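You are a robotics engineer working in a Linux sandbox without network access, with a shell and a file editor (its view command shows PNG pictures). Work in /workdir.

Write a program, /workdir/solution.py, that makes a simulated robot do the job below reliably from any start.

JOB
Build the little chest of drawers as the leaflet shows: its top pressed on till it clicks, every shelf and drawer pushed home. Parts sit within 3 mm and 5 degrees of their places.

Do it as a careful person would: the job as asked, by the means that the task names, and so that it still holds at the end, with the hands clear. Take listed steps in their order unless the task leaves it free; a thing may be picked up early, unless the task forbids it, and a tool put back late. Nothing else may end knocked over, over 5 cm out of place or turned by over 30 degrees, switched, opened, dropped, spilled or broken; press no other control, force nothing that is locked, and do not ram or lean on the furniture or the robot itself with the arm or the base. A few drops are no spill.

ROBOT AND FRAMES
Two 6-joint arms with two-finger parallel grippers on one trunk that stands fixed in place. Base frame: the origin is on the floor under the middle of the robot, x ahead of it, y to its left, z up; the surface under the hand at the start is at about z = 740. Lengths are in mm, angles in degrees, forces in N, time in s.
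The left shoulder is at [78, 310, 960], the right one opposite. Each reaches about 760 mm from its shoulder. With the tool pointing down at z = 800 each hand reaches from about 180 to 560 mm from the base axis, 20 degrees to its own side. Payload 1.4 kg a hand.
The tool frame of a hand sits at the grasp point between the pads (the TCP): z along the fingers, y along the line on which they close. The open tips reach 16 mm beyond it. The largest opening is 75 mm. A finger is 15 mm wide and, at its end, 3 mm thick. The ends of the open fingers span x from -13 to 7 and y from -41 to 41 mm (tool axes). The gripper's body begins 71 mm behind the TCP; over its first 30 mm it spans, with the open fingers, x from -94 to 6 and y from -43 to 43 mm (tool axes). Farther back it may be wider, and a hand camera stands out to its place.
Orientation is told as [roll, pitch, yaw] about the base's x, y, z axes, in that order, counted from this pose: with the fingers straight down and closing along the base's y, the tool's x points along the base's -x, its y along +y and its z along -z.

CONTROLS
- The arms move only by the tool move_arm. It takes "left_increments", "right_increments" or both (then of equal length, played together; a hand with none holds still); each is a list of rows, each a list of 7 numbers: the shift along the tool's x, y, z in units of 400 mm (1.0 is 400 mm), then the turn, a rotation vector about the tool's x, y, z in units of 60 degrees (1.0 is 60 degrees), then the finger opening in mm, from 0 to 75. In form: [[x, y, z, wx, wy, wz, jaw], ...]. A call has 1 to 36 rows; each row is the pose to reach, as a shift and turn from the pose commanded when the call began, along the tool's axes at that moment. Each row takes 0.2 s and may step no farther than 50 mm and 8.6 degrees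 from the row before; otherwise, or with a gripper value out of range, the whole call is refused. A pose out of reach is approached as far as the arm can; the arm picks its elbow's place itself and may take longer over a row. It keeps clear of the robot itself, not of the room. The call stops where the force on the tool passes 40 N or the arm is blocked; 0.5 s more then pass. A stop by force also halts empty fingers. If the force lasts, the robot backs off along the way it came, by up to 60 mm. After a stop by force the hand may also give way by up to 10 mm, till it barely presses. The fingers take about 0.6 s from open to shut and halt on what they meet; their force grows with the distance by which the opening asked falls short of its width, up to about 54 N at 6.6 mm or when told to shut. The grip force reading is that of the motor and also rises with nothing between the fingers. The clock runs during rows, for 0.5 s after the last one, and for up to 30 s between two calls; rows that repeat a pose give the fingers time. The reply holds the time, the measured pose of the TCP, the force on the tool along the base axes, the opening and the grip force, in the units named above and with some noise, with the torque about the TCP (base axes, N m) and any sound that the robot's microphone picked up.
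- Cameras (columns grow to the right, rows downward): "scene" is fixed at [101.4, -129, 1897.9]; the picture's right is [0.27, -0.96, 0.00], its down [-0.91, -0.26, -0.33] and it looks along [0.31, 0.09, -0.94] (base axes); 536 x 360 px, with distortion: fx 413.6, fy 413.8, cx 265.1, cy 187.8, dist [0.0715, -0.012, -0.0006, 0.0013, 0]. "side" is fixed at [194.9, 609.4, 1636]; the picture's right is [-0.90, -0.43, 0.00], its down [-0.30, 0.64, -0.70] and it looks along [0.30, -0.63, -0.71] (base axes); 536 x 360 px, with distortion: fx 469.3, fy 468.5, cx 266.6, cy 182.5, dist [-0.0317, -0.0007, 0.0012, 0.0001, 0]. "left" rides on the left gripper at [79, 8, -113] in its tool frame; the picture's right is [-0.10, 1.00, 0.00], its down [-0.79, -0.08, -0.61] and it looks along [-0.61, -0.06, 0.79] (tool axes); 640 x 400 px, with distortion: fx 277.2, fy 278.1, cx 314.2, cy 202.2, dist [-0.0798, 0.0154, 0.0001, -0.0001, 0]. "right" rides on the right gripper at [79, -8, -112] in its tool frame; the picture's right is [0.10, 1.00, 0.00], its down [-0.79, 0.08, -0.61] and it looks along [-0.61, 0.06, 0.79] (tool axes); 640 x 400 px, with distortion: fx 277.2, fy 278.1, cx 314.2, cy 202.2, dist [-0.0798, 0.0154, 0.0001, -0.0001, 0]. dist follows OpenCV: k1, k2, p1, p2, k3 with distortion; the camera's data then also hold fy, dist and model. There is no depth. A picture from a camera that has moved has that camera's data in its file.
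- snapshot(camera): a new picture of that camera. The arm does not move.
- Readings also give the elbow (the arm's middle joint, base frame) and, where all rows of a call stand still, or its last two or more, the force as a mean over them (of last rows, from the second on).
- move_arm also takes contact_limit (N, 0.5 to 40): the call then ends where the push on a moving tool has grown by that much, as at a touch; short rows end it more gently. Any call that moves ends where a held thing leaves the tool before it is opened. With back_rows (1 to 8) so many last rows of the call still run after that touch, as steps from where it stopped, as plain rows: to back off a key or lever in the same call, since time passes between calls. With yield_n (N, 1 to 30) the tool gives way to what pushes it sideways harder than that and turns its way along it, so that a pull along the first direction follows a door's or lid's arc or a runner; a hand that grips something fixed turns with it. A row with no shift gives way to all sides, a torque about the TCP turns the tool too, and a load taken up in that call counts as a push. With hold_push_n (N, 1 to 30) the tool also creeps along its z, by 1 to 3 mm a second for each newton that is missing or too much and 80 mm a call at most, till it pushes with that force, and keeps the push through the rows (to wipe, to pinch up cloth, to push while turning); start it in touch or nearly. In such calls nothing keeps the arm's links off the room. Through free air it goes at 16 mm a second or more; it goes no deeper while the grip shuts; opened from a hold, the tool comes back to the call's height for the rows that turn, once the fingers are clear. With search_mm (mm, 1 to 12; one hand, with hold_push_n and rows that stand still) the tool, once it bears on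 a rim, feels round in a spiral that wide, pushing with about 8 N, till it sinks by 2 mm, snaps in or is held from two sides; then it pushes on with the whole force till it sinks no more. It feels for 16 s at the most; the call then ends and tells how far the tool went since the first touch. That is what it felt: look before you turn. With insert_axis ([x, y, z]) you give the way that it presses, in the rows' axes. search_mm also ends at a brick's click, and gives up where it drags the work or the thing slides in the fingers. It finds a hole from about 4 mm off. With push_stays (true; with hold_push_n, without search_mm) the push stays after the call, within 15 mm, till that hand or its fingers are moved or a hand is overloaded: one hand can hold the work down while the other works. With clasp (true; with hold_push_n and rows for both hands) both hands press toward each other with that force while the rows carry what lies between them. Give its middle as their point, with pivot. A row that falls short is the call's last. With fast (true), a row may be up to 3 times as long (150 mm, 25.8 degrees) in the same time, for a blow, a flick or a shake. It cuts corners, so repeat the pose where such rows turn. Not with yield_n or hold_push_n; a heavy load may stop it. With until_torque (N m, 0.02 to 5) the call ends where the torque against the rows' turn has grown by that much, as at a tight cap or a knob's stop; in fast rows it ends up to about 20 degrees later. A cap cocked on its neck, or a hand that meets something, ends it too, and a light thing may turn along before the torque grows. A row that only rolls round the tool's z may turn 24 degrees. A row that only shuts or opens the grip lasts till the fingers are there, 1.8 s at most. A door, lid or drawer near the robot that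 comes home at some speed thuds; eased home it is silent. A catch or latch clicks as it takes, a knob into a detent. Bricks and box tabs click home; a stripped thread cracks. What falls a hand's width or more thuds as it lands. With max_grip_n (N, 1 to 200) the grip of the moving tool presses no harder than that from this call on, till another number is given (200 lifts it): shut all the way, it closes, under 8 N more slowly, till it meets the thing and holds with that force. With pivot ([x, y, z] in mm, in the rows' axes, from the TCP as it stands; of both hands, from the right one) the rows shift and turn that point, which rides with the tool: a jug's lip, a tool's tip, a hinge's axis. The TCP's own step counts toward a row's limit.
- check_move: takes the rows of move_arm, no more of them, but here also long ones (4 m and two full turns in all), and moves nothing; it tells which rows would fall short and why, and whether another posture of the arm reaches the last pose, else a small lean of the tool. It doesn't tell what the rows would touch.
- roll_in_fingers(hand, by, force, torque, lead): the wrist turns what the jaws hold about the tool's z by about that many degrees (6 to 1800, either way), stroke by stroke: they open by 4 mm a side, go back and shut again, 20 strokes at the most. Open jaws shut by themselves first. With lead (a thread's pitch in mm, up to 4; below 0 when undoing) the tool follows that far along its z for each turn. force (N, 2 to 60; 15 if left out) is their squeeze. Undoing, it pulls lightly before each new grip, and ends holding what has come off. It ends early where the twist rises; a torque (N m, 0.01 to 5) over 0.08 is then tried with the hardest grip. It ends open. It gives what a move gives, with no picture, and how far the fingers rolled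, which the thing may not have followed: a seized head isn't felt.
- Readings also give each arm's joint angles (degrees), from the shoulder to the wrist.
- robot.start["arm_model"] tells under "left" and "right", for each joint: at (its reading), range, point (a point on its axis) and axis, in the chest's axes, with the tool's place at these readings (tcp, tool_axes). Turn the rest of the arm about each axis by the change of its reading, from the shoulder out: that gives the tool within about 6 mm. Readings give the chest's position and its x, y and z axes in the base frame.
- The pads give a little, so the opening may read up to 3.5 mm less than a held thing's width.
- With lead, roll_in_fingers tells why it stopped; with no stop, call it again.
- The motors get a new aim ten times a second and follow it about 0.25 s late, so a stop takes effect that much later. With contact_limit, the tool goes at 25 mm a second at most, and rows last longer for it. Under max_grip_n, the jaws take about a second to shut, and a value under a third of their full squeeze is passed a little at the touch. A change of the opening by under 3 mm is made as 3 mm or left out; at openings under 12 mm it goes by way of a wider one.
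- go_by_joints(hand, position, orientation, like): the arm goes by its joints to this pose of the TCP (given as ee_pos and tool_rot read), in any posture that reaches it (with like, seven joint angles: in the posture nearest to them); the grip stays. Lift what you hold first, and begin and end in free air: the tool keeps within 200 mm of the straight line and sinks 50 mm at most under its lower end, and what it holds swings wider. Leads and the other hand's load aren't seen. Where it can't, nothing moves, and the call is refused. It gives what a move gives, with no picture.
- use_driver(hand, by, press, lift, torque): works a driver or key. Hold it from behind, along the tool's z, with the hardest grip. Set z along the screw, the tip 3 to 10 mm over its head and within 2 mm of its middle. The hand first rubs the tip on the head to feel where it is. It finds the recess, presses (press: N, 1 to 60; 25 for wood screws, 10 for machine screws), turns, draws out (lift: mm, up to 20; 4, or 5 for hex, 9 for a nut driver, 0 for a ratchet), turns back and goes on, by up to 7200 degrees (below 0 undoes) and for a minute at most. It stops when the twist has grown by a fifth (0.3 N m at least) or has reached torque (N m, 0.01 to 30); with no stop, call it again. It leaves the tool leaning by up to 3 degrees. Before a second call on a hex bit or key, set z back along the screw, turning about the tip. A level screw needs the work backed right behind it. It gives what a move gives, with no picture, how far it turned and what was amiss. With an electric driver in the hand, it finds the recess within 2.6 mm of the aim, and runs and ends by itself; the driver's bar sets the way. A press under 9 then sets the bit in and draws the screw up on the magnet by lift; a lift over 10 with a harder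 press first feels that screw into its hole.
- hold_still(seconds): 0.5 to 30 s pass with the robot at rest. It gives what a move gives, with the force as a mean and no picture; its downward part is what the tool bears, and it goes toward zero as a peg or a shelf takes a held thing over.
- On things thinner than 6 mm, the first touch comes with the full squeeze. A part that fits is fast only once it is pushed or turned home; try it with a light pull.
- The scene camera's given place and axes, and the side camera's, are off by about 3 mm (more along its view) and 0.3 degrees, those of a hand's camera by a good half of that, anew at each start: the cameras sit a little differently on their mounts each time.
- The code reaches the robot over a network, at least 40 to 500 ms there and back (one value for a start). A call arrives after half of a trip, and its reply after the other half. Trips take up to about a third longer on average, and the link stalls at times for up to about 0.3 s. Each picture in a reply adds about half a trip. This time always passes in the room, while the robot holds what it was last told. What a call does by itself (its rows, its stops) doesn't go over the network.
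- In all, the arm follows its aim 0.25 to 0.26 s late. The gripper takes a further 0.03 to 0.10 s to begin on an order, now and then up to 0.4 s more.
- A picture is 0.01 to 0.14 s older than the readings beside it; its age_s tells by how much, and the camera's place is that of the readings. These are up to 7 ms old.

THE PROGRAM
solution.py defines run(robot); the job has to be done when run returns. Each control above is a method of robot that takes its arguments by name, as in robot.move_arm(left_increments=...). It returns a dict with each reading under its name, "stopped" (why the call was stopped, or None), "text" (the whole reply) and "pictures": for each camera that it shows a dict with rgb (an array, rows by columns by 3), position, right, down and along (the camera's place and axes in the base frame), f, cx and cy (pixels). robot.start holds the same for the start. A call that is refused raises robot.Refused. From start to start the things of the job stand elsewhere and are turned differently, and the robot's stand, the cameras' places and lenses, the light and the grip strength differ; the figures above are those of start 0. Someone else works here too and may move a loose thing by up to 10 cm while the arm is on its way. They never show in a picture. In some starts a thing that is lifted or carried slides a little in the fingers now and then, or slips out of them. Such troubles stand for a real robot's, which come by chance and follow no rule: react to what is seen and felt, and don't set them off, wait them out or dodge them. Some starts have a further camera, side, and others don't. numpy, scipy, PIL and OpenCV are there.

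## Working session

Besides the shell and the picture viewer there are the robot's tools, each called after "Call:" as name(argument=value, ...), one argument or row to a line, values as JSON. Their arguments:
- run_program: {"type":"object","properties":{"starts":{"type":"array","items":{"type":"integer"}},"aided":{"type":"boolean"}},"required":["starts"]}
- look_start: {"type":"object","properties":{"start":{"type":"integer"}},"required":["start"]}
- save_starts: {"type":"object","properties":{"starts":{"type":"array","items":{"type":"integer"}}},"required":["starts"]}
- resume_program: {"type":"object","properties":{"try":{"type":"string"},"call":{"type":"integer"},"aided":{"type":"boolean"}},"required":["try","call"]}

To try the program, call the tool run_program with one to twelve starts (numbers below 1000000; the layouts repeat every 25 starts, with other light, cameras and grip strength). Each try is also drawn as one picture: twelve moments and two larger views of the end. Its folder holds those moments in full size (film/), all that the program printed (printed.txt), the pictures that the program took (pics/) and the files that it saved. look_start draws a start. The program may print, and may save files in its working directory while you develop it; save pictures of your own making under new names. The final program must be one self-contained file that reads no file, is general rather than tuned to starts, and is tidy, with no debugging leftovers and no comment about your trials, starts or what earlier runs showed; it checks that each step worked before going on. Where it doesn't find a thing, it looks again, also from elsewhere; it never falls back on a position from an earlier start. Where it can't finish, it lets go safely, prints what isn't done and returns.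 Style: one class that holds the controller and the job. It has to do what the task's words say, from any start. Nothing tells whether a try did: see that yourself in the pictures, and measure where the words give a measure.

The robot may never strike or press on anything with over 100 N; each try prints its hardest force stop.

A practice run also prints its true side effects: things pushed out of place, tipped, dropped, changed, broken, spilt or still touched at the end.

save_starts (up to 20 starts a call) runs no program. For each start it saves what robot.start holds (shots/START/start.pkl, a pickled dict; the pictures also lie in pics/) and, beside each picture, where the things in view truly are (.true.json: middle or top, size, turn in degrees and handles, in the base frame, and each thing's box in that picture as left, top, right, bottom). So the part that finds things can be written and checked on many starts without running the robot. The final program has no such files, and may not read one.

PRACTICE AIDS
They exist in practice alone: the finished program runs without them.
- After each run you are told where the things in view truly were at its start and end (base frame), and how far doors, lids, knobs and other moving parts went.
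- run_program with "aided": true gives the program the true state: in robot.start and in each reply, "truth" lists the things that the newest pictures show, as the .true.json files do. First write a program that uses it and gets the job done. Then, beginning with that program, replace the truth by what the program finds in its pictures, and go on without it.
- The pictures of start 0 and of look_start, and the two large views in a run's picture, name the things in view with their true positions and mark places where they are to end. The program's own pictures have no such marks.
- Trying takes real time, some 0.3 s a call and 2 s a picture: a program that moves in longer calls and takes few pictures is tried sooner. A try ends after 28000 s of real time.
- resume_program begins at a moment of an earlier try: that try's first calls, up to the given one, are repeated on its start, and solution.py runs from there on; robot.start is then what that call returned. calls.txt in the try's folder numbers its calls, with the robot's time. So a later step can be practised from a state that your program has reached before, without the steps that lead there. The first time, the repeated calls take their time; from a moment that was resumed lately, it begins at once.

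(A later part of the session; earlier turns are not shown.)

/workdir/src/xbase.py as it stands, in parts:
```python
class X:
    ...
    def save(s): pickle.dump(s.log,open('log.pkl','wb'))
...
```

Call:
run_program(
  starts=[2200,2201,2202,2203,2204,2205,2206,2207,2208,2209],
)

```text
start 2200: the program ran to its end; ended at 1973 s after 793 calls; force stops 0; side effects: none; picture: runs/037_start2200/film.png
truly, at the start (base frame, mm): chest side middle [556.0, 228.0, 833.0], turned -90.0 degrees; chest divider middle [550.0, 184.0, 833.0], turned -90.0 degrees; chest side middle [556.0, 140.0, 833.0], turned -90.0 degrees; chest back panel middle [550.0, 267.0, 820.0], turned 0.0 degrees; chest shelf middle [375.0, 250.0, 761.0], turned -90.0 degrees; chest shelf middle [375.0, 164.0, 761.0], turned -90.0 degrees; chest shelf middle [375.0, 78.0, 761.0], turned -90.0 degrees; chest shelf middle [375.0, -8.0, 761.0], turned -90.0 degrees; blue screw drawer middle [439.0, -551.0, 768.0], turned 160.0 degrees; blue screw drawer middle [542.0, -310.0, 768.0], turned -90.0 degrees; yellow screw drawer middle [381.0, -281.0, 768.0], turned -16.0 degrees; yellow screw drawer middle [552.0, -557.0, 768.0], turned -156.0 degrees; red screw drawer middle [543.0, -395.0, 768.0], turned -90.0 degrees; red screw drawer middle [383.0, -395.0, 768.0], turned -90.0 degrees; chest top middle [545.0, 27.0, 771.0], turned 0.0 degrees; hinge box middle [360.0, -785.0, 748.0], turned -6.0 degrees
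truly, at the end (base frame, mm): chest side middle [582.0, -62.0, 835.0], turned -134.0 degrees; chest divider middle [531.0, -105.0, 835.0], turned -135.0 degrees; chest side middle [490.0, -156.0, 835.0], turned -135.0 degrees; chest back panel middle [577.0, -148.0, 838.0], turned -134.0 degrees; chest shelf middle [555.0, -82.0, 861.0], turned -134.0 degrees; chest shelf middle [509.0, -129.0, 861.0], turned -134.0 degrees; chest shelf middle [555.0, -82.0, 815.0], turned -134.0 degrees; chest shelf middle [509.0, -129.0, 815.0], turned -135.0 degrees; blue screw drawer middle [551.0, -77.0, 792.0], turned -134.0 degrees; blue screw drawer middle [505.0, -124.0, 792.0], turned -134.0 degrees; yellow screw drawer middle [551.0, -77.0, 837.0], turned -134.0 degrees; yellow screw drawer middle [504.0, -124.0, 837.0], turned -135.0 degrees; red screw drawer middle [551.0, -77.0, 883.0], turned -134.0 degrees; red screw drawer middle [504.0, -125.0, 883.0], turned -134.0 degrees; chest top middle [531.0, -105.0, 926.0], turned 46.0 degrees
While trying to slide a yellow drawer in, the drawer slipped.

start 2201: the program ran to its end; ended at 1596 s after 773 calls; force stops 0; side effects: none; picture: runs/037_start2201/film.png
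truly, at the start (base frame, mm): chest side middle [556.0, 278.0, 833.0], turned -90.0 degrees; chest divider middle [550.0, 234.0, 833.0], turned -90.0 degrees; chest side middle [556.0, 190.0, 833.0], turned -90.0 degrees; chest back panel middle [550.0, 317.0, 820.0], turned 0.0 degrees; chest shelf middle [375.0, 300.0, 761.0], turned -90.0 degrees; chest shelf middle [375.0, 214.0, 761.0], turned -90.0 degrees; chest shelf middle [375.0, 128.0, 761.0], turned -90.0 degrees; chest shelf middle [375.0, 42.0, 761.0], turned -90.0 degrees; blue screw drawer middle [304.0, -359.0, 768.0], turned 165.0 degrees; blue screw drawer middle [542.0, -260.0, 768.0], turned -90.0 degrees; yellow screw drawer middle [373.0, -141.0, 768.0], turned -104.0 degrees; yellow screw drawer middle [523.0, -501.0, 768.0], turned 157.0 degrees; red screw drawer middle [568.0, -357.0, 768.0], turned -75.0 degrees; red screw drawer middle [407.0, -281.0, 768.0], turned 175.0 degrees; chest top middle [545.0, 77.0, 771.0], turned 0.0 degrees; hinge box middle [360.0, -735.0, 748.0], turned -6.0 degrees
truly, at the end (base frame, mm): chest side middle [585.0, -9.0, 835.0], turned -135.0 degrees; chest divider middle [533.0, -51.0, 835.0], turned -135.0 degrees; chest side middle [491.0, -101.0, 835.0], turned -136.0 degrees; chest back panel middle [577.0, -95.0, 838.0], turned -136.0 degrees; chest shelf middle [558.0, -29.0, 861.0], turned -135.0 degrees; chest shelf middle [511.0, -75.0, 861.0], turned -135.0 degrees; chest shelf middle [557.0, -29.0, 815.0], turned -135.0 degrees; chest shelf middle [511.0, -74.0, 815.0], turned -135.0 degrees; blue screw drawer middle [506.0, -69.0, 792.0], turned -135.0 degrees; blue screw drawer middle [553.0, -23.0, 792.0], turned -135.0 degrees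; yellow screw drawer middle [506.0, -69.0, 837.0], turned -135.0 degrees; yellow screw drawer middle [553.0, -24.0, 837.0], turned -135.0 degrees; red screw drawer middle [553.0, -23.0, 883.0], turned -135.0 degrees; red screw drawer middle [506.0, -70.0, 883.0], turned -135.0 degrees; chest top middle [533.0, -51.0, 926.0], turned 45.0 degrees; hinge box middle [360.0, -735.0, 748.0], turned -6.0 degrees
While trying to stand the left side, the left side has slid in the fingers.

start 2202: the program ran to its end; ended at 1806 s after 837 calls; force stops 0; side effects: none; picture: runs/037_start2202/film.png
truly, at the start (base frame, mm): chest side middle [556.0, 178.0, 833.0], turned -90.0 degrees; chest divider middle [550.0, 134.0, 833.0], turned -90.0 degrees; chest side middle [556.0, 90.0, 833.0], turned -90.0 degrees; chest back panel middle [550.0, 217.0, 820.0], turned 0.0 degrees; chest shelf middle [375.0, 200.0, 761.0], turned -90.0 degrees; chest shelf middle [375.0, 114.0, 761.0], turned -90.0 degrees; chest shelf middle [375.0, 28.0, 761.0], turned -90.0 degrees; chest shelf middle [375.0, -58.0, 761.0], turned -90.0 degrees; blue screw drawer middle [316.0, -536.0, 768.0], turned 164.0 degrees; blue screw drawer middle [542.0, -360.0, 768.0], turned -90.0 degrees; yellow screw drawer middle [382.0, -360.0, 768.0], turned -90.0 degrees; yellow screw drawer middle [545.0, -560.0, 768.0], turned 149.0 degrees; red screw drawer middle [543.0, -445.0, 768.0], turned -90.0 degrees; red screw drawer middle [340.0, -206.0, 768.0], turned 12.0 degrees; chest top middle [545.0, -23.0, 771.0], turned 0.0 degrees; chest parts board middle [465.0, -200.0, 755.0], turned -90.0 degrees
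truly, at the end (base frame, mm): chest side middle [581.0, -120.0, 835.0], turned -134.0 degrees; chest divider middle [531.0, -163.0, 835.0], turned -134.0 degrees; chest side middle [489.0, -215.0, 835.0], turned -134.0 degrees; chest back panel middle [575.0, -207.0, 838.0], turned -134.0 degrees; chest shelf middle [554.0, -140.0, 861.0], turned -134.0 degrees; chest shelf middle [509.0, -188.0, 861.0], turned -134.0 degrees; chest shelf middle [554.0, -141.0, 815.0], turned -134.0 degrees; chest shelf middle [508.0, -188.0, 815.0], turned -134.0 degrees; blue screw drawer middle [550.0, -135.0, 792.0], turned -134.0 degrees; blue screw drawer middle [503.0, -184.0, 792.0], turned -134.0 degrees; yellow screw drawer middle [503.0, -183.0, 837.0], turned -134.0 degrees; yellow screw drawer middle [549.0, -135.0, 837.0], turned -134.0 degrees; red screw drawer middle [503.0, -183.0, 883.0], turned -134.0 degrees; red screw drawer middle [550.0, -135.0, 883.0], turned -134.0 degrees; chest top middle [530.0, -163.0, 926.0], turned 46.0 degrees
While trying to slide a wood shelf in, the shelf slipped.

start 2203: the program ran to its end; ended at 2114 s after 840 calls; force stops 0; side effects: none; picture: runs/037_start2203/film.png
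truly, at the start (base frame, mm): chest side middle [556.0, 278.0, 833.0], turned -90.0 degrees; chest divider middle [550.0, 234.0, 833.0], turned -90.0 degrees; chest side middle [556.0, 190.0, 833.0], turned -90.0 degrees; chest back panel middle [550.0, 317.0, 820.0], turned 0.0 degrees; chest shelf middle [375.0, 300.0, 761.0], turned -90.0 degrees; chest shelf middle [375.0, 214.0, 761.0], turned -90.0 degrees; chest shelf middle [375.0, 128.0, 761.0], turned -90.0 degrees; chest shelf middle [375.0, 42.0, 761.0], turned -90.0 degrees; blue screw drawer middle [383.0, -430.0, 768.0], turned -90.0 degrees; blue screw drawer middle [590.0, -281.0, 768.0], turned 108.0 degrees; yellow screw drawer middle [349.0, -501.0, 768.0], turned 91.0 degrees; yellow screw drawer middle [514.0, -478.0, 768.0], turned 174.0 degrees; red screw drawer middle [343.0, -217.0, 768.0], turned 179.0 degrees; red screw drawer middle [629.0, -458.0, 768.0], turned -87.0 degrees; chest top middle [545.0, 77.0, 771.0], turned 0.0 degrees; hinge box middle [360.0, -735.0, 748.0], turned -6.0 degrees
truly, at the end (base frame, mm): chest side middle [582.0, -21.0, 835.0], turned -135.0 degrees; chest divider middle [532.0, -64.0, 835.0], turned -135.0 degrees; chest side middle [489.0, -115.0, 835.0], turned -135.0 degrees; chest back panel middle [576.0, -108.0, 838.0], turned -135.0 degrees; chest shelf middle [556.0, -41.0, 861.0], turned -135.0 degrees; chest shelf middle [509.0, -88.0, 861.0], turned -135.0 degrees; chest shelf middle [555.0, -41.0, 815.0], turned -135.0 degrees; chest shelf middle [509.0, -88.0, 815.0], turned -135.0 degrees; blue screw drawer middle [504.0, -83.0, 792.0], turned -135.0 degrees; blue screw drawer middle [551.0, -36.0, 792.0], turned -135.0 degrees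; yellow screw drawer middle [551.0, -36.0, 837.0], turned -135.0 degrees; yellow screw drawer middle [504.0, -83.0, 837.0], turned -135.0 degrees; red screw drawer middle [551.0, -36.0, 883.0], turned -135.0 degrees; red screw drawer middle [504.0, -83.0, 883.0], turned -135.0 degrees; chest top middle [531.0, -64.0, 926.0], turned 45.0 degrees; hinge box middle [360.0, -735.0, 748.0], turned -6.0 degrees

start 2204: the program ran to its end; ended at 1871 s after 820 calls; force stops 0; side effects: none; picture: runs/037_start2204/film.png
truly, at the start (base frame, mm): chest side middle [556.0, 178.0, 833.0], turned -90.0 degrees; chest divider middle [550.0, 134.0, 833.0], turned -90.0 degrees; chest side middle [556.0, 90.0, 833.0], turned -90.0 degrees; chest back panel middle [550.0, 217.0, 820.0], turned 0.0 degrees; chest shelf middle [375.0, 200.0, 761.0], turned -90.0 degrees; chest shelf middle [375.0, 114.0, 761.0], turned -90.0 degrees; chest shelf middle [375.0, 28.0, 761.0], turned -90.0 degrees; chest shelf middle [375.0, -58.0, 761.0], turned -90.0 degrees; blue screw drawer middle [374.0, -317.0, 768.0], turned 43.0 degrees; blue screw drawer middle [542.0, -360.0, 768.0], turned -90.0 degrees; yellow screw drawer middle [336.0, -173.0, 768.0], turned 73.0 degrees; yellow screw drawer middle [582.0, -555.0, 768.0], turned -179.0 degrees; red screw drawer middle [543.0, -445.0, 768.0], turned -90.0 degrees; red screw drawer middle [383.0, -445.0, 768.0], turned -90.0 degrees; chest top middle [545.0, -23.0, 771.0], turned 0.0 degrees; chest parts board middle [465.0, -200.0, 755.0], turned -90.0 degrees
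truly, at the end (base frame, mm): chest side middle [587.0, -110.0, 835.0], turned -135.0 degrees; chest divider middle [536.0, -152.0, 835.0], turned -135.0 degrees; chest side middle [493.0, -203.0, 835.0], turned -135.0 degrees; chest back panel middle [580.0, -196.0, 838.0], turned -135.0 degrees; chest shelf middle [560.0, -130.0, 861.0], turned -135.0 degrees; chest shelf middle [513.0, -176.0, 861.0], turned -135.0 degrees; chest shelf middle [560.0, -130.0, 815.0], turned -135.0 degrees; chest shelf middle [513.0, -176.0, 815.0], turned -135.0 degrees; blue screw drawer middle [508.0, -172.0, 792.0], turned -135.0 degrees; blue screw drawer middle [556.0, -125.0, 792.0], turned -135.0 degrees; yellow screw drawer middle [556.0, -125.0, 837.0], turned -135.0 degrees; yellow screw drawer middle [508.0, -172.0, 837.0], turned -135.0 degrees; red screw drawer middle [556.0, -125.0, 883.0], turned -135.0 degrees; red screw drawer middle [508.0, -172.0, 883.0], turned -135.0 degrees; chest top middle [536.0, -152.0, 926.0], turned 44.0 degrees
While trying to stand the divider, the divider has slid in the fingers.
While trying to slide a blue drawer in, the drawer slipped.

start 2205: the program ran to its end; ended at 1738 s after 801 calls; force stops 0; side effects: none; picture: runs/037_start2205/film.png
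truly, at the start (base frame, mm): chest side middle [556.0, 278.0, 833.0], turned -90.0 degrees; chest divider middle [550.0, 234.0, 833.0], turned -90.0 degrees; chest side middle [556.0, 190.0, 833.0], turned -90.0 degrees; chest back panel middle [550.0, 317.0, 820.0], turned 0.0 degrees; chest shelf middle [375.0, 300.0, 761.0], turned -90.0 degrees; chest shelf middle [375.0, 214.0, 761.0], turned -90.0 degrees; chest shelf middle [375.0, 128.0, 761.0], turned -90.0 degrees; chest shelf middle [375.0, 42.0, 761.0], turned -90.0 degrees; blue screw drawer middle [343.0, -469.0, 768.0], turned -49.0 degrees; blue screw drawer middle [453.0, -264.0, 768.0], turned 86.0 degrees; yellow screw drawer middle [388.0, -147.0, 768.0], turned 149.0 degrees; yellow screw drawer middle [534.0, -492.0, 768.0], turned 152.0 degrees; red screw drawer middle [543.0, -345.0, 768.0], turned -90.0 degrees; red screw drawer middle [383.0, -345.0, 768.0], turned -90.0 degrees; chest top middle [545.0, 77.0, 771.0], turned 0.0 degrees; chest parts board middle [465.0, -100.0, 755.0], turned -90.0 degrees
truly, at the end (base frame, mm): chest side middle [585.0, -35.0, 835.0], turned -138.0 degrees; chest divider middle [531.0, -75.0, 835.0], turned -138.0 degrees; chest side middle [487.0, -123.0, 835.0], turned -138.0 degrees; chest shelf middle [557.0, -54.0, 861.0], turned -138.0 degrees; chest shelf middle [507.0, -97.0, 861.0], turned -138.0 degrees; chest shelf middle [557.0, -54.0, 815.0], turned -138.0 degrees; chest shelf middle [508.0, -98.0, 815.0], turned -138.0 degrees; blue screw drawer middle [553.0, -48.0, 792.0], turned -138.0 degrees; blue screw drawer middle [503.0, -92.0, 792.0], turned -138.0 degrees; yellow screw drawer middle [552.0, -48.0, 837.0], turned -138.0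 degrees; yellow screw drawer middle [504.0, -92.0, 837.0], turned -138.0 degrees; red screw drawer middle [503.0, -93.0, 883.0], turned -138.0 degrees; red screw drawer middle [552.0, -48.0, 883.0], turned -138.0 degrees; chest top middle [531.0, -74.0, 926.0], turned 42.0 degrees; hinge box middle [360.0, -735.0, 748.0], turned -6.0 degrees

start 2206: the program ran to its end; ended at 1724 s after 810 calls; force stops 0; side effects: none; picture: runs/037_start2206/film.png
truly, at the start (base frame, mm): chest side middle [556.0, 278.0, 833.0], turned -90.0 degrees; chest divider middle [550.0, 234.0, 833.0], turned -90.0 degrees; chest side middle [556.0, 190.0, 833.0], turned -90.0 degrees; chest back panel middle [550.0, 317.0, 820.0], turned 0.0 degrees; chest shelf middle [375.0, 300.0, 761.0], turned -90.0 degrees; chest shelf middle [375.0, 214.0, 761.0], turned -90.0 degrees; chest shelf middle [375.0, 128.0, 761.0], turned -90.0 degrees; chest shelf middle [375.0, 42.0, 761.0], turned -90.0 degrees; blue screw drawer middle [373.0, -495.0, 768.0], turned -66.0 degrees; blue screw drawer middle [542.0, -260.0, 768.0], turned -90.0 degrees; yellow screw drawer middle [371.0, -150.0, 768.0], turned -80.0 degrees; yellow screw drawer middle [578.0, -454.0, 768.0], turned 125.0 degrees; red screw drawer middle [543.0, -345.0, 768.0], turned -90.0 degrees; red screw drawer middle [390.0, -302.0, 768.0], turned 50.0 degrees; chest top middle [545.0, 77.0, 771.0], turned 0.0 degrees; hinge box middle [360.0, -735.0, 748.0], turned -6.0 degrees
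truly, at the end (base frame, mm): chest side middle [587.0, -39.0, 835.0], turned -140.0 degrees; chest divider middle [532.0, -76.0, 835.0], turned -140.0 degrees; chest side middle [485.0, -123.0, 835.0], turned -140.0 degrees; chest back panel middle [573.0, -124.0, 838.0], turned -140.0 degrees; chest shelf middle [558.0, -56.0, 861.0], turned -140.0 degrees; chest shelf middle [508.0, -98.0, 861.0], turned -140.0 degrees; chest shelf middle [558.0, -56.0, 815.0], turned -140.0 degrees; chest shelf middle [508.0, -98.0, 815.0], turned -140.0 degrees; blue screw drawer middle [504.0, -92.0, 792.0], turned -140.0 degrees; blue screw drawer middle [554.0, -50.0, 792.0], turned -140.0 degrees; yellow screw drawer middle [503.0, -93.0, 837.0], turned -140.0 degrees; yellow screw drawer middle [553.0, -51.0, 837.0], turned -140.0 degrees; red screw drawer middle [554.0, -51.0, 883.0], turned -140.0 degrees; red screw drawer middle [503.0, -93.0, 883.0], turned -140.0 degrees; chest top middle [532.0, -76.0, 926.0], turned 40.0 degrees; hinge box middle [360.0, -735.0, 748.0], turned -6.0 degrees

start 2207: the program ran to its end; ended at 2072 s after 881 calls; force stops 0; side effects: none; picture: runs/037_start2207/film.png
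truly, at the start (base frame, mm): chest side middle [506.0, 328.0, 833.0], turned -90.0 degrees; chest divider middle [500.0, 284.0, 833.0], turned -90.0 degrees; chest side middle [506.0, 240.0, 833.0], turned -90.0 degrees; chest back panel middle [500.0, 367.0, 820.0], turned 0.0 degrees; chest shelf middle [325.0, 350.0, 761.0], turned -90.0 degrees; chest shelf middle [325.0, 264.0, 761.0], turned -90.0 degrees; chest shelf middle [325.0, 178.0, 761.0], turned -90.0 degrees; chest shelf middle [325.0, 92.0, 761.0], turned -90.0 degrees; blue screw drawer middle [296.0, -428.0, 768.0], turned 61.0 degrees; blue screw drawer middle [493.0, -210.0, 768.0], turned -90.0 degrees; yellow screw drawer middle [298.0, -200.0, 768.0], turned 58.0 degrees; yellow screw drawer middle [496.0, -458.0, 768.0], turned -142.0 degrees; red screw drawer middle [494.0, -345.0, 768.0], turned -90.0 degrees; red screw drawer middle [333.0, -295.0, 768.0], turned -90.0 degrees; chest top middle [523.0, 114.0, 771.0], turned -178.0 degrees; chest parts board middle [415.0, -50.0, 755.0], turned -90.0 degrees
truly, at the end (base frame, mm): chest side middle [561.0, -31.0, 835.0], turned -141.0 degrees; chest divider middle [506.0, -68.0, 835.0], turned -141.0 degrees; chest side middle [458.0, -114.0, 835.0], turned -141.0 degrees; chest back panel middle [544.0, -116.0, 838.0], turned -141.0 degrees; chest shelf middle [532.0, -48.0, 861.0], turned -141.0 degrees; chest shelf middle [481.0, -89.0, 861.0], turned -141.0 degrees; chest shelf middle [532.0, -48.0, 815.0], turned -141.0 degrees; chest shelf middle [481.0, -89.0, 815.0], turned -141.0 degrees; blue screw drawer middle [528.0, -42.0, 792.0], turned -141.0 degrees; blue screw drawer middle [477.0, -84.0, 792.0], turned -141.0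 degrees; yellow screw drawer middle [476.0, -84.0, 837.0], turned -141.0 degrees; yellow screw drawer middle [527.0, -42.0, 837.0], turned -141.0 degrees; red screw drawer middle [476.0, -84.0, 883.0], turned -141.0 degrees; red screw drawer middle [528.0, -42.0, 883.0], turned -141.0 degrees; chest top middle [505.0, -67.0, 926.0], turned -141.0 degrees; hinge box middle [310.0, -685.0, 748.0], turned -6.0 degrees
While trying to slide a red drawer in, the drawer slipped.

start 2208: the program ran to its end; ended at 1747 s after 873 calls; force stops 0; side effects: none; picture: runs/037_start2208/film.png
truly, at the start (base frame, mm): chest side middle [556.0, 178.0, 833.0], turned -90.0 degrees; chest divider middle [550.0, 134.0, 833.0], turned -90.0 degrees; chest side middle [556.0, 90.0, 833.0], turned -90.0 degrees; chest back panel middle [550.0, 217.0, 820.0], turned 0.0 degrees; chest shelf middle [375.0, 200.0, 761.0], turned -90.0 degrees; chest shelf middle [375.0, 114.0, 761.0], turned -90.0 degrees; chest shelf middle [375.0, 28.0, 761.0], turned -90.0 degrees; chest shelf middle [375.0, -58.0, 761.0], turned -90.0 degrees; blue screw drawer middle [339.0, -333.0, 768.0], turned -72.0 degrees; blue screw drawer middle [542.0, -360.0, 768.0], turned -90.0 degrees; yellow screw drawer middle [336.0, -178.0, 768.0], turned -94.0 degrees; yellow screw drawer middle [520.0, -602.0, 768.0], turned -147.0 degrees; red screw drawer middle [378.0, -615.0, 768.0], turned -73.0 degrees; red screw drawer middle [383.0, -445.0, 768.0], turned -90.0 degrees; chest top middle [545.0, -23.0, 771.0], turned 0.0 degrees; chest parts board middle [465.0, -200.0, 755.0], turned -90.0 degrees
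truly, at the end (base frame, mm): chest side middle [549.0, -90.0, 835.0], turned -137.0 degrees; chest divider middle [497.0, -130.0, 835.0], turned -138.0 degrees; chest side middle [452.0, -179.0, 835.0], turned -137.0 degrees; chest back panel middle [539.0, -176.0, 838.0], turned -137.0 degrees; chest shelf middle [521.0, -109.0, 861.0], turned -137.0 degrees; chest shelf middle [473.0, -154.0, 861.0], turned -137.0 degrees; chest shelf middle [521.0, -109.0, 815.0], turned -137.0 degrees; chest shelf middle [473.0, -153.0, 815.0], turned -137.0 degrees; blue screw drawer middle [516.0, -104.0, 792.0], turned -137.0 degrees; blue screw drawer middle [468.0, -148.0, 792.0], turned -137.0 degrees; yellow screw drawer middle [468.0, -148.0, 837.0], turned -137.0 degrees; yellow screw drawer middle [517.0, -103.0, 837.0], turned -137.0 degrees; red screw drawer middle [517.0, -104.0, 883.0], turned -137.0 degrees; red screw drawer middle [468.0, -149.0, 883.0], turned -137.0 degrees; chest top middle [496.0, -130.0, 926.0], turned 43.0 degrees

start 2209: the program ran to its end; ended at 1948 s after 892 calls; force stops 0; side effects: none; picture: runs/037_start2209/film.png
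truly, at the start (base frame, mm): chest side middle [506.0, 278.0, 833.0], turned -90.0 degrees; chest divider middle [500.0, 234.0, 833.0], turned -90.0 degrees; chest side middle [506.0, 190.0, 833.0], turned -90.0 degrees; chest back panel middle [500.0, 317.0, 820.0], turned 0.0 degrees; chest shelf middle [325.0, 300.0, 761.0], turned -90.0 degrees; chest shelf middle [325.0, 214.0, 761.0], turned -90.0 degrees; chest shelf middle [325.0, 128.0, 761.0], turned -90.0 degrees; chest shelf middle [325.0, 42.0, 761.0], turned -90.0 degrees; blue screw drawer middle [299.0, -419.0, 768.0], turned 93.0 degrees; blue screw drawer middle [492.0, -260.0, 768.0], turned -90.0 degrees; yellow screw drawer middle [324.0, -179.0, 768.0], turned 42.0 degrees; yellow screw drawer middle [384.0, -530.0, 768.0], turned -47.0 degrees; red screw drawer middle [493.0, -345.0, 768.0], turned -90.0 degrees; red screw drawer middle [322.0, -336.0, 768.0], turned 93.0 degrees; chest top middle [495.0, 77.0, 771.0], turned 0.0 degrees; chest parts board middle [415.0, -100.0, 755.0], turned -90.0 degrees
truly, at the end (base frame, mm): chest side middle [533.0, -38.0, 835.0], turned -135.0 degrees; chest divider middle [482.0, -81.0, 835.0], turned -135.0 degrees; chest side middle [439.0, -131.0, 835.0], turned -135.0 degrees; chest back panel middle [526.0, -125.0, 838.0], turned -135.0 degrees; chest shelf middle [506.0, -58.0, 861.0], turned -135.0 degrees; chest shelf middle [459.0, -105.0, 861.0], turned -135.0 degrees; chest shelf middle [506.0, -58.0, 815.0], turned -135.0 degrees; chest shelf middle [459.0, -104.0, 815.0], turned -135.0 degrees; blue screw drawer middle [501.0, -53.0, 792.0], turned -135.0 degrees; blue screw drawer middle [454.0, -100.0, 792.0], turned -135.0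 degrees; yellow screw drawer middle [501.0, -53.0, 837.0], turned -135.0 degrees; yellow screw drawer middle [454.0, -100.0, 837.0], turned -135.0 degrees; red screw drawer middle [501.0, -53.0, 883.0], turned -135.0 degrees; red screw drawer middle [454.0, -100.0, 883.0], turned -135.0 degrees; chest top middle [482.0, -80.0, 926.0], turned 45.0 degrees; hinge box middle [310.0, -735.0, 748.0], turned -6.0 degrees
```

View /workdir/runs/037_start2205/film.png

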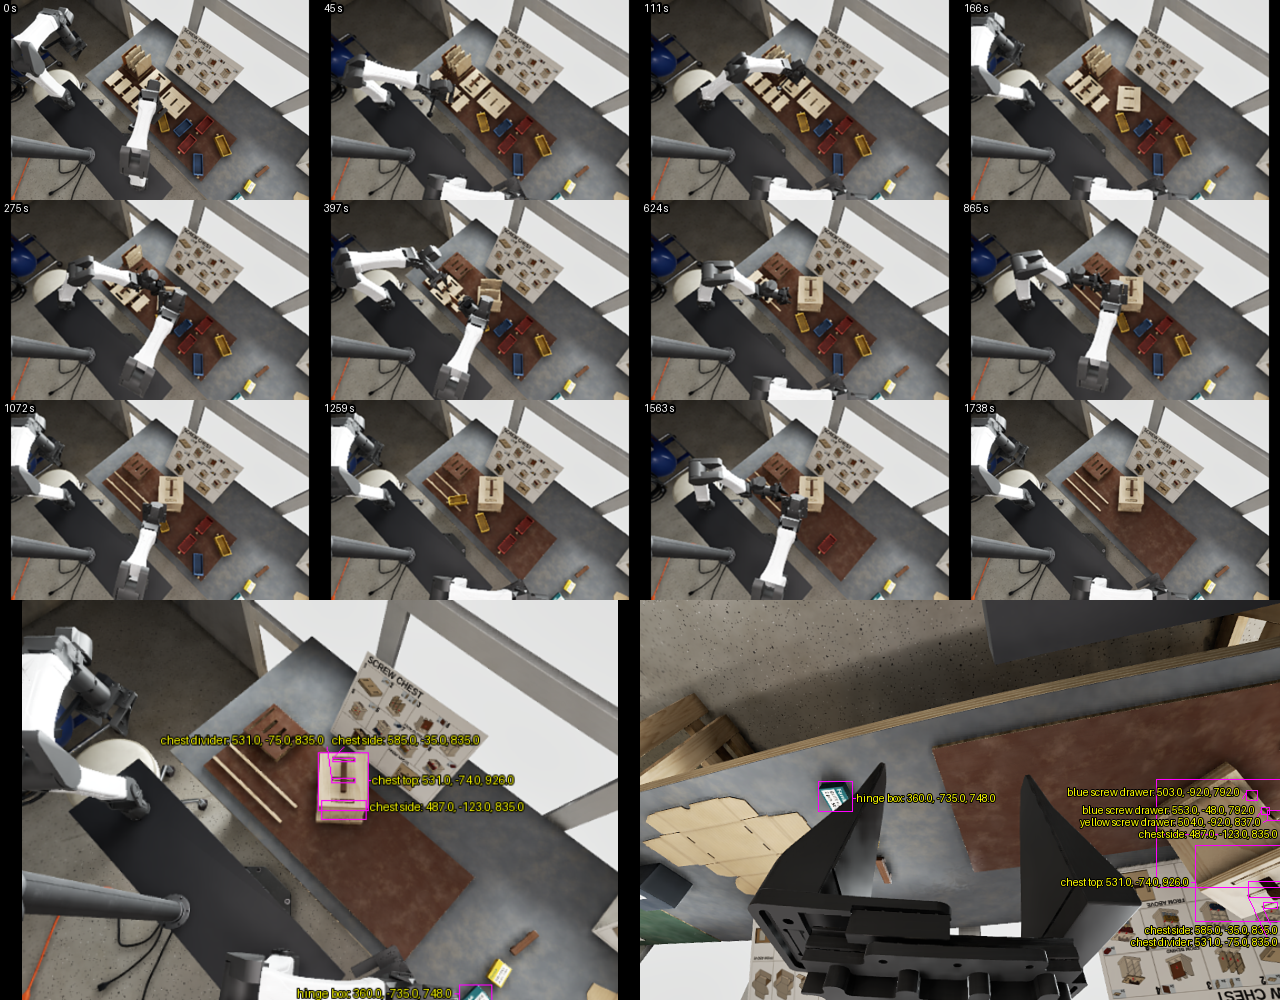

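```bash
cd /workdir && cp -r s s_037
ls runs/037_start2205 runs/037_start2205/film; cat tmp/end.py
```

```text
runs/037_start2205:
calls.txt
film
film.png
pics
printed.txt
solution.py

runs/037_start2205/film:
00_0s.png
01_45s.png
02_111s.png
03_166s.png
04_275s.png
05_397s.png
06_624s.png
07_865s.png
08_1072s.png
09_1259s.png
10_1563s.png
11_1738s.png
# end.py RUN : end state from the last truths (aided runs): worst deviations per kind in the chest's frame
import sys; sys.path.insert(0,'/workdir')
from view import *
for d in sorted(glob.glob(f'runs/{sys.argv[1]}_start*')):
    R=[s for s in states(os.path.basename(d)) if s['truth']][-2:]
    T={(t['name'],tuple(t['centre'])):t for s in R for t in s['truth']}.values()
    top=[t for t in T if t['name']=='chest top']
    if not top: print(d[-4:],'no top'); continue
    h=heading(pickle.loads(R[-1]['after'])['plinth'].local); F=at(*top[0]['centre'][:2],749,h); out={}
    for t in T:
        k=t['name'].split()[-1]; p=apply(inv(F),t['centre'])
        goals={'drawer':[(-7,y,z) for y in(-33,33) for z in(43,88,134)],'shelf':[(0,y,z) for y in(-33,33) for z in(66,112)],'side':[(6,y,86) for y in(-66,66)],'divider':[(0,0,86)],'panel':[(61.6,0,89)],'top':[(0,0,177)]}.get(k)
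        if goals: e=min((p-g for g in goals),key=np.linalg.norm); out.setdefault(k,[]).append(e)
    print(d[-4:],' '.join('%s %d %s'%(k[:3],len(v),max(v,key=np.linalg.norm).round().astype(int)) for k,v in sorted(out.items())))
```

```bash
cd /workdir && python - <<'EOF'
import glob,os,json
from PIL import Image
d='runs/037_start2205'
calls=[l.split() for l in open(d+'/calls.txt')]
snaps=[c for c in calls if c[-1]=='snapshot']
fs=sorted([f for f in glob.glob(d+'/pics/*.png') if '/000_' not in f],key=lambda x:int(os.path.basename(x).split('_')[0]))
print(len(snaps),len(fs))
sel=[(s,f) for s,f in zip(snaps,fs) if 470<float(s[1])<600 and 'right' in f]
print([(s[1],os.path.basename(f)) for s,f in sel][:20])
sel=sel[::max(len(sel)//6,1)][:6]
im=Image.new('RGB',(1440,600))
for i,(s,f) in enumerate(sel): im.paste(Image.open(f).resize((480,300)),(i%3*480,i//3*300))
im.save('tmp/a.png')
EOF
```

```text
333 333
[('474.1', '241_right.png'), ('483.1', '245_right.png'), ('489.4', '249_right.png'), ('495.9', '252_right.png'), ('514.0', '262_right.png'), ('545.5', '278_right.png'), ('549.6', '281_right.png'), ('555.9', '285_right.png'), ('559.3', '289_right.png'), ('569.3', '293_right.png'), ('572.4', '296_right.png'), ('577.9', '301_right.png'), ('593.7', '308_right.png'), ('598.3', '310_right.png')]
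```

View /workdir/tmp/a.png

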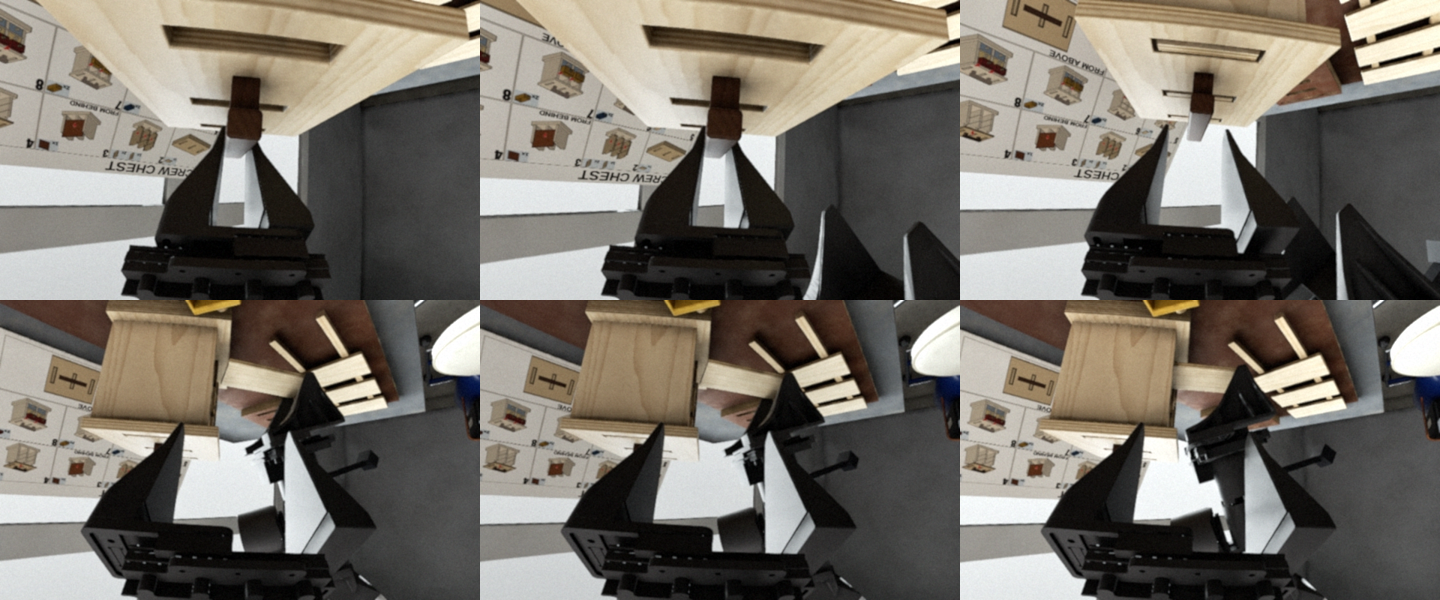

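```bash
cd /workdir && python - <<'EOF'
import glob,os,json
from PIL import Image
d='runs/037_start2205'
calls=[l.split() for l in open(d+'/calls.txt')]
snaps=[c for c in calls if c[-1]=='snapshot']
fs=sorted([f for f in glob.glob(d+'/pics/*.png') if '/000_' not in f],key=lambda x:int(os.path.basename(x).split('_')[0]))
sel=[(s,f) for s,f in zip(snaps,fs) if 405<float(s[1])<472]
print([(s[1],os.path.basename(f)[:5]) for s,f in sel])
L=[f for s,f in sel if 'left' in f]; R=[f for s,f in sel if 'right' in f]
sel=[L[1],L[-2],L[-1],R[-5],R[-4]]
im=Image.new('RGB',(1440,600))
for i,f in enumerate(sel): im.paste(Image.open(f).resize((480,300)),(i%3*480,i//3*300))
im.paste(Image.open(d+'/pics/262_right.png').rotate(180).crop((380,150,640,400)).resize((480,300)),(960,300))
im.save('tmp/a.png')
EOF
```

```text
[('407.0', '210_r'), ('412.6', '212_l'), ('416.3', '214_r'), ('416.6', '215_l'), ('429.8', '219_r'), ('430.6', '220_l'), ('438.4', '222_r'), ('438.8', '223_l'), ('443.4', '227_r'), ('443.8', '228_l'), ('454.7', '232_r'), ('458.6', '234_r')]
```

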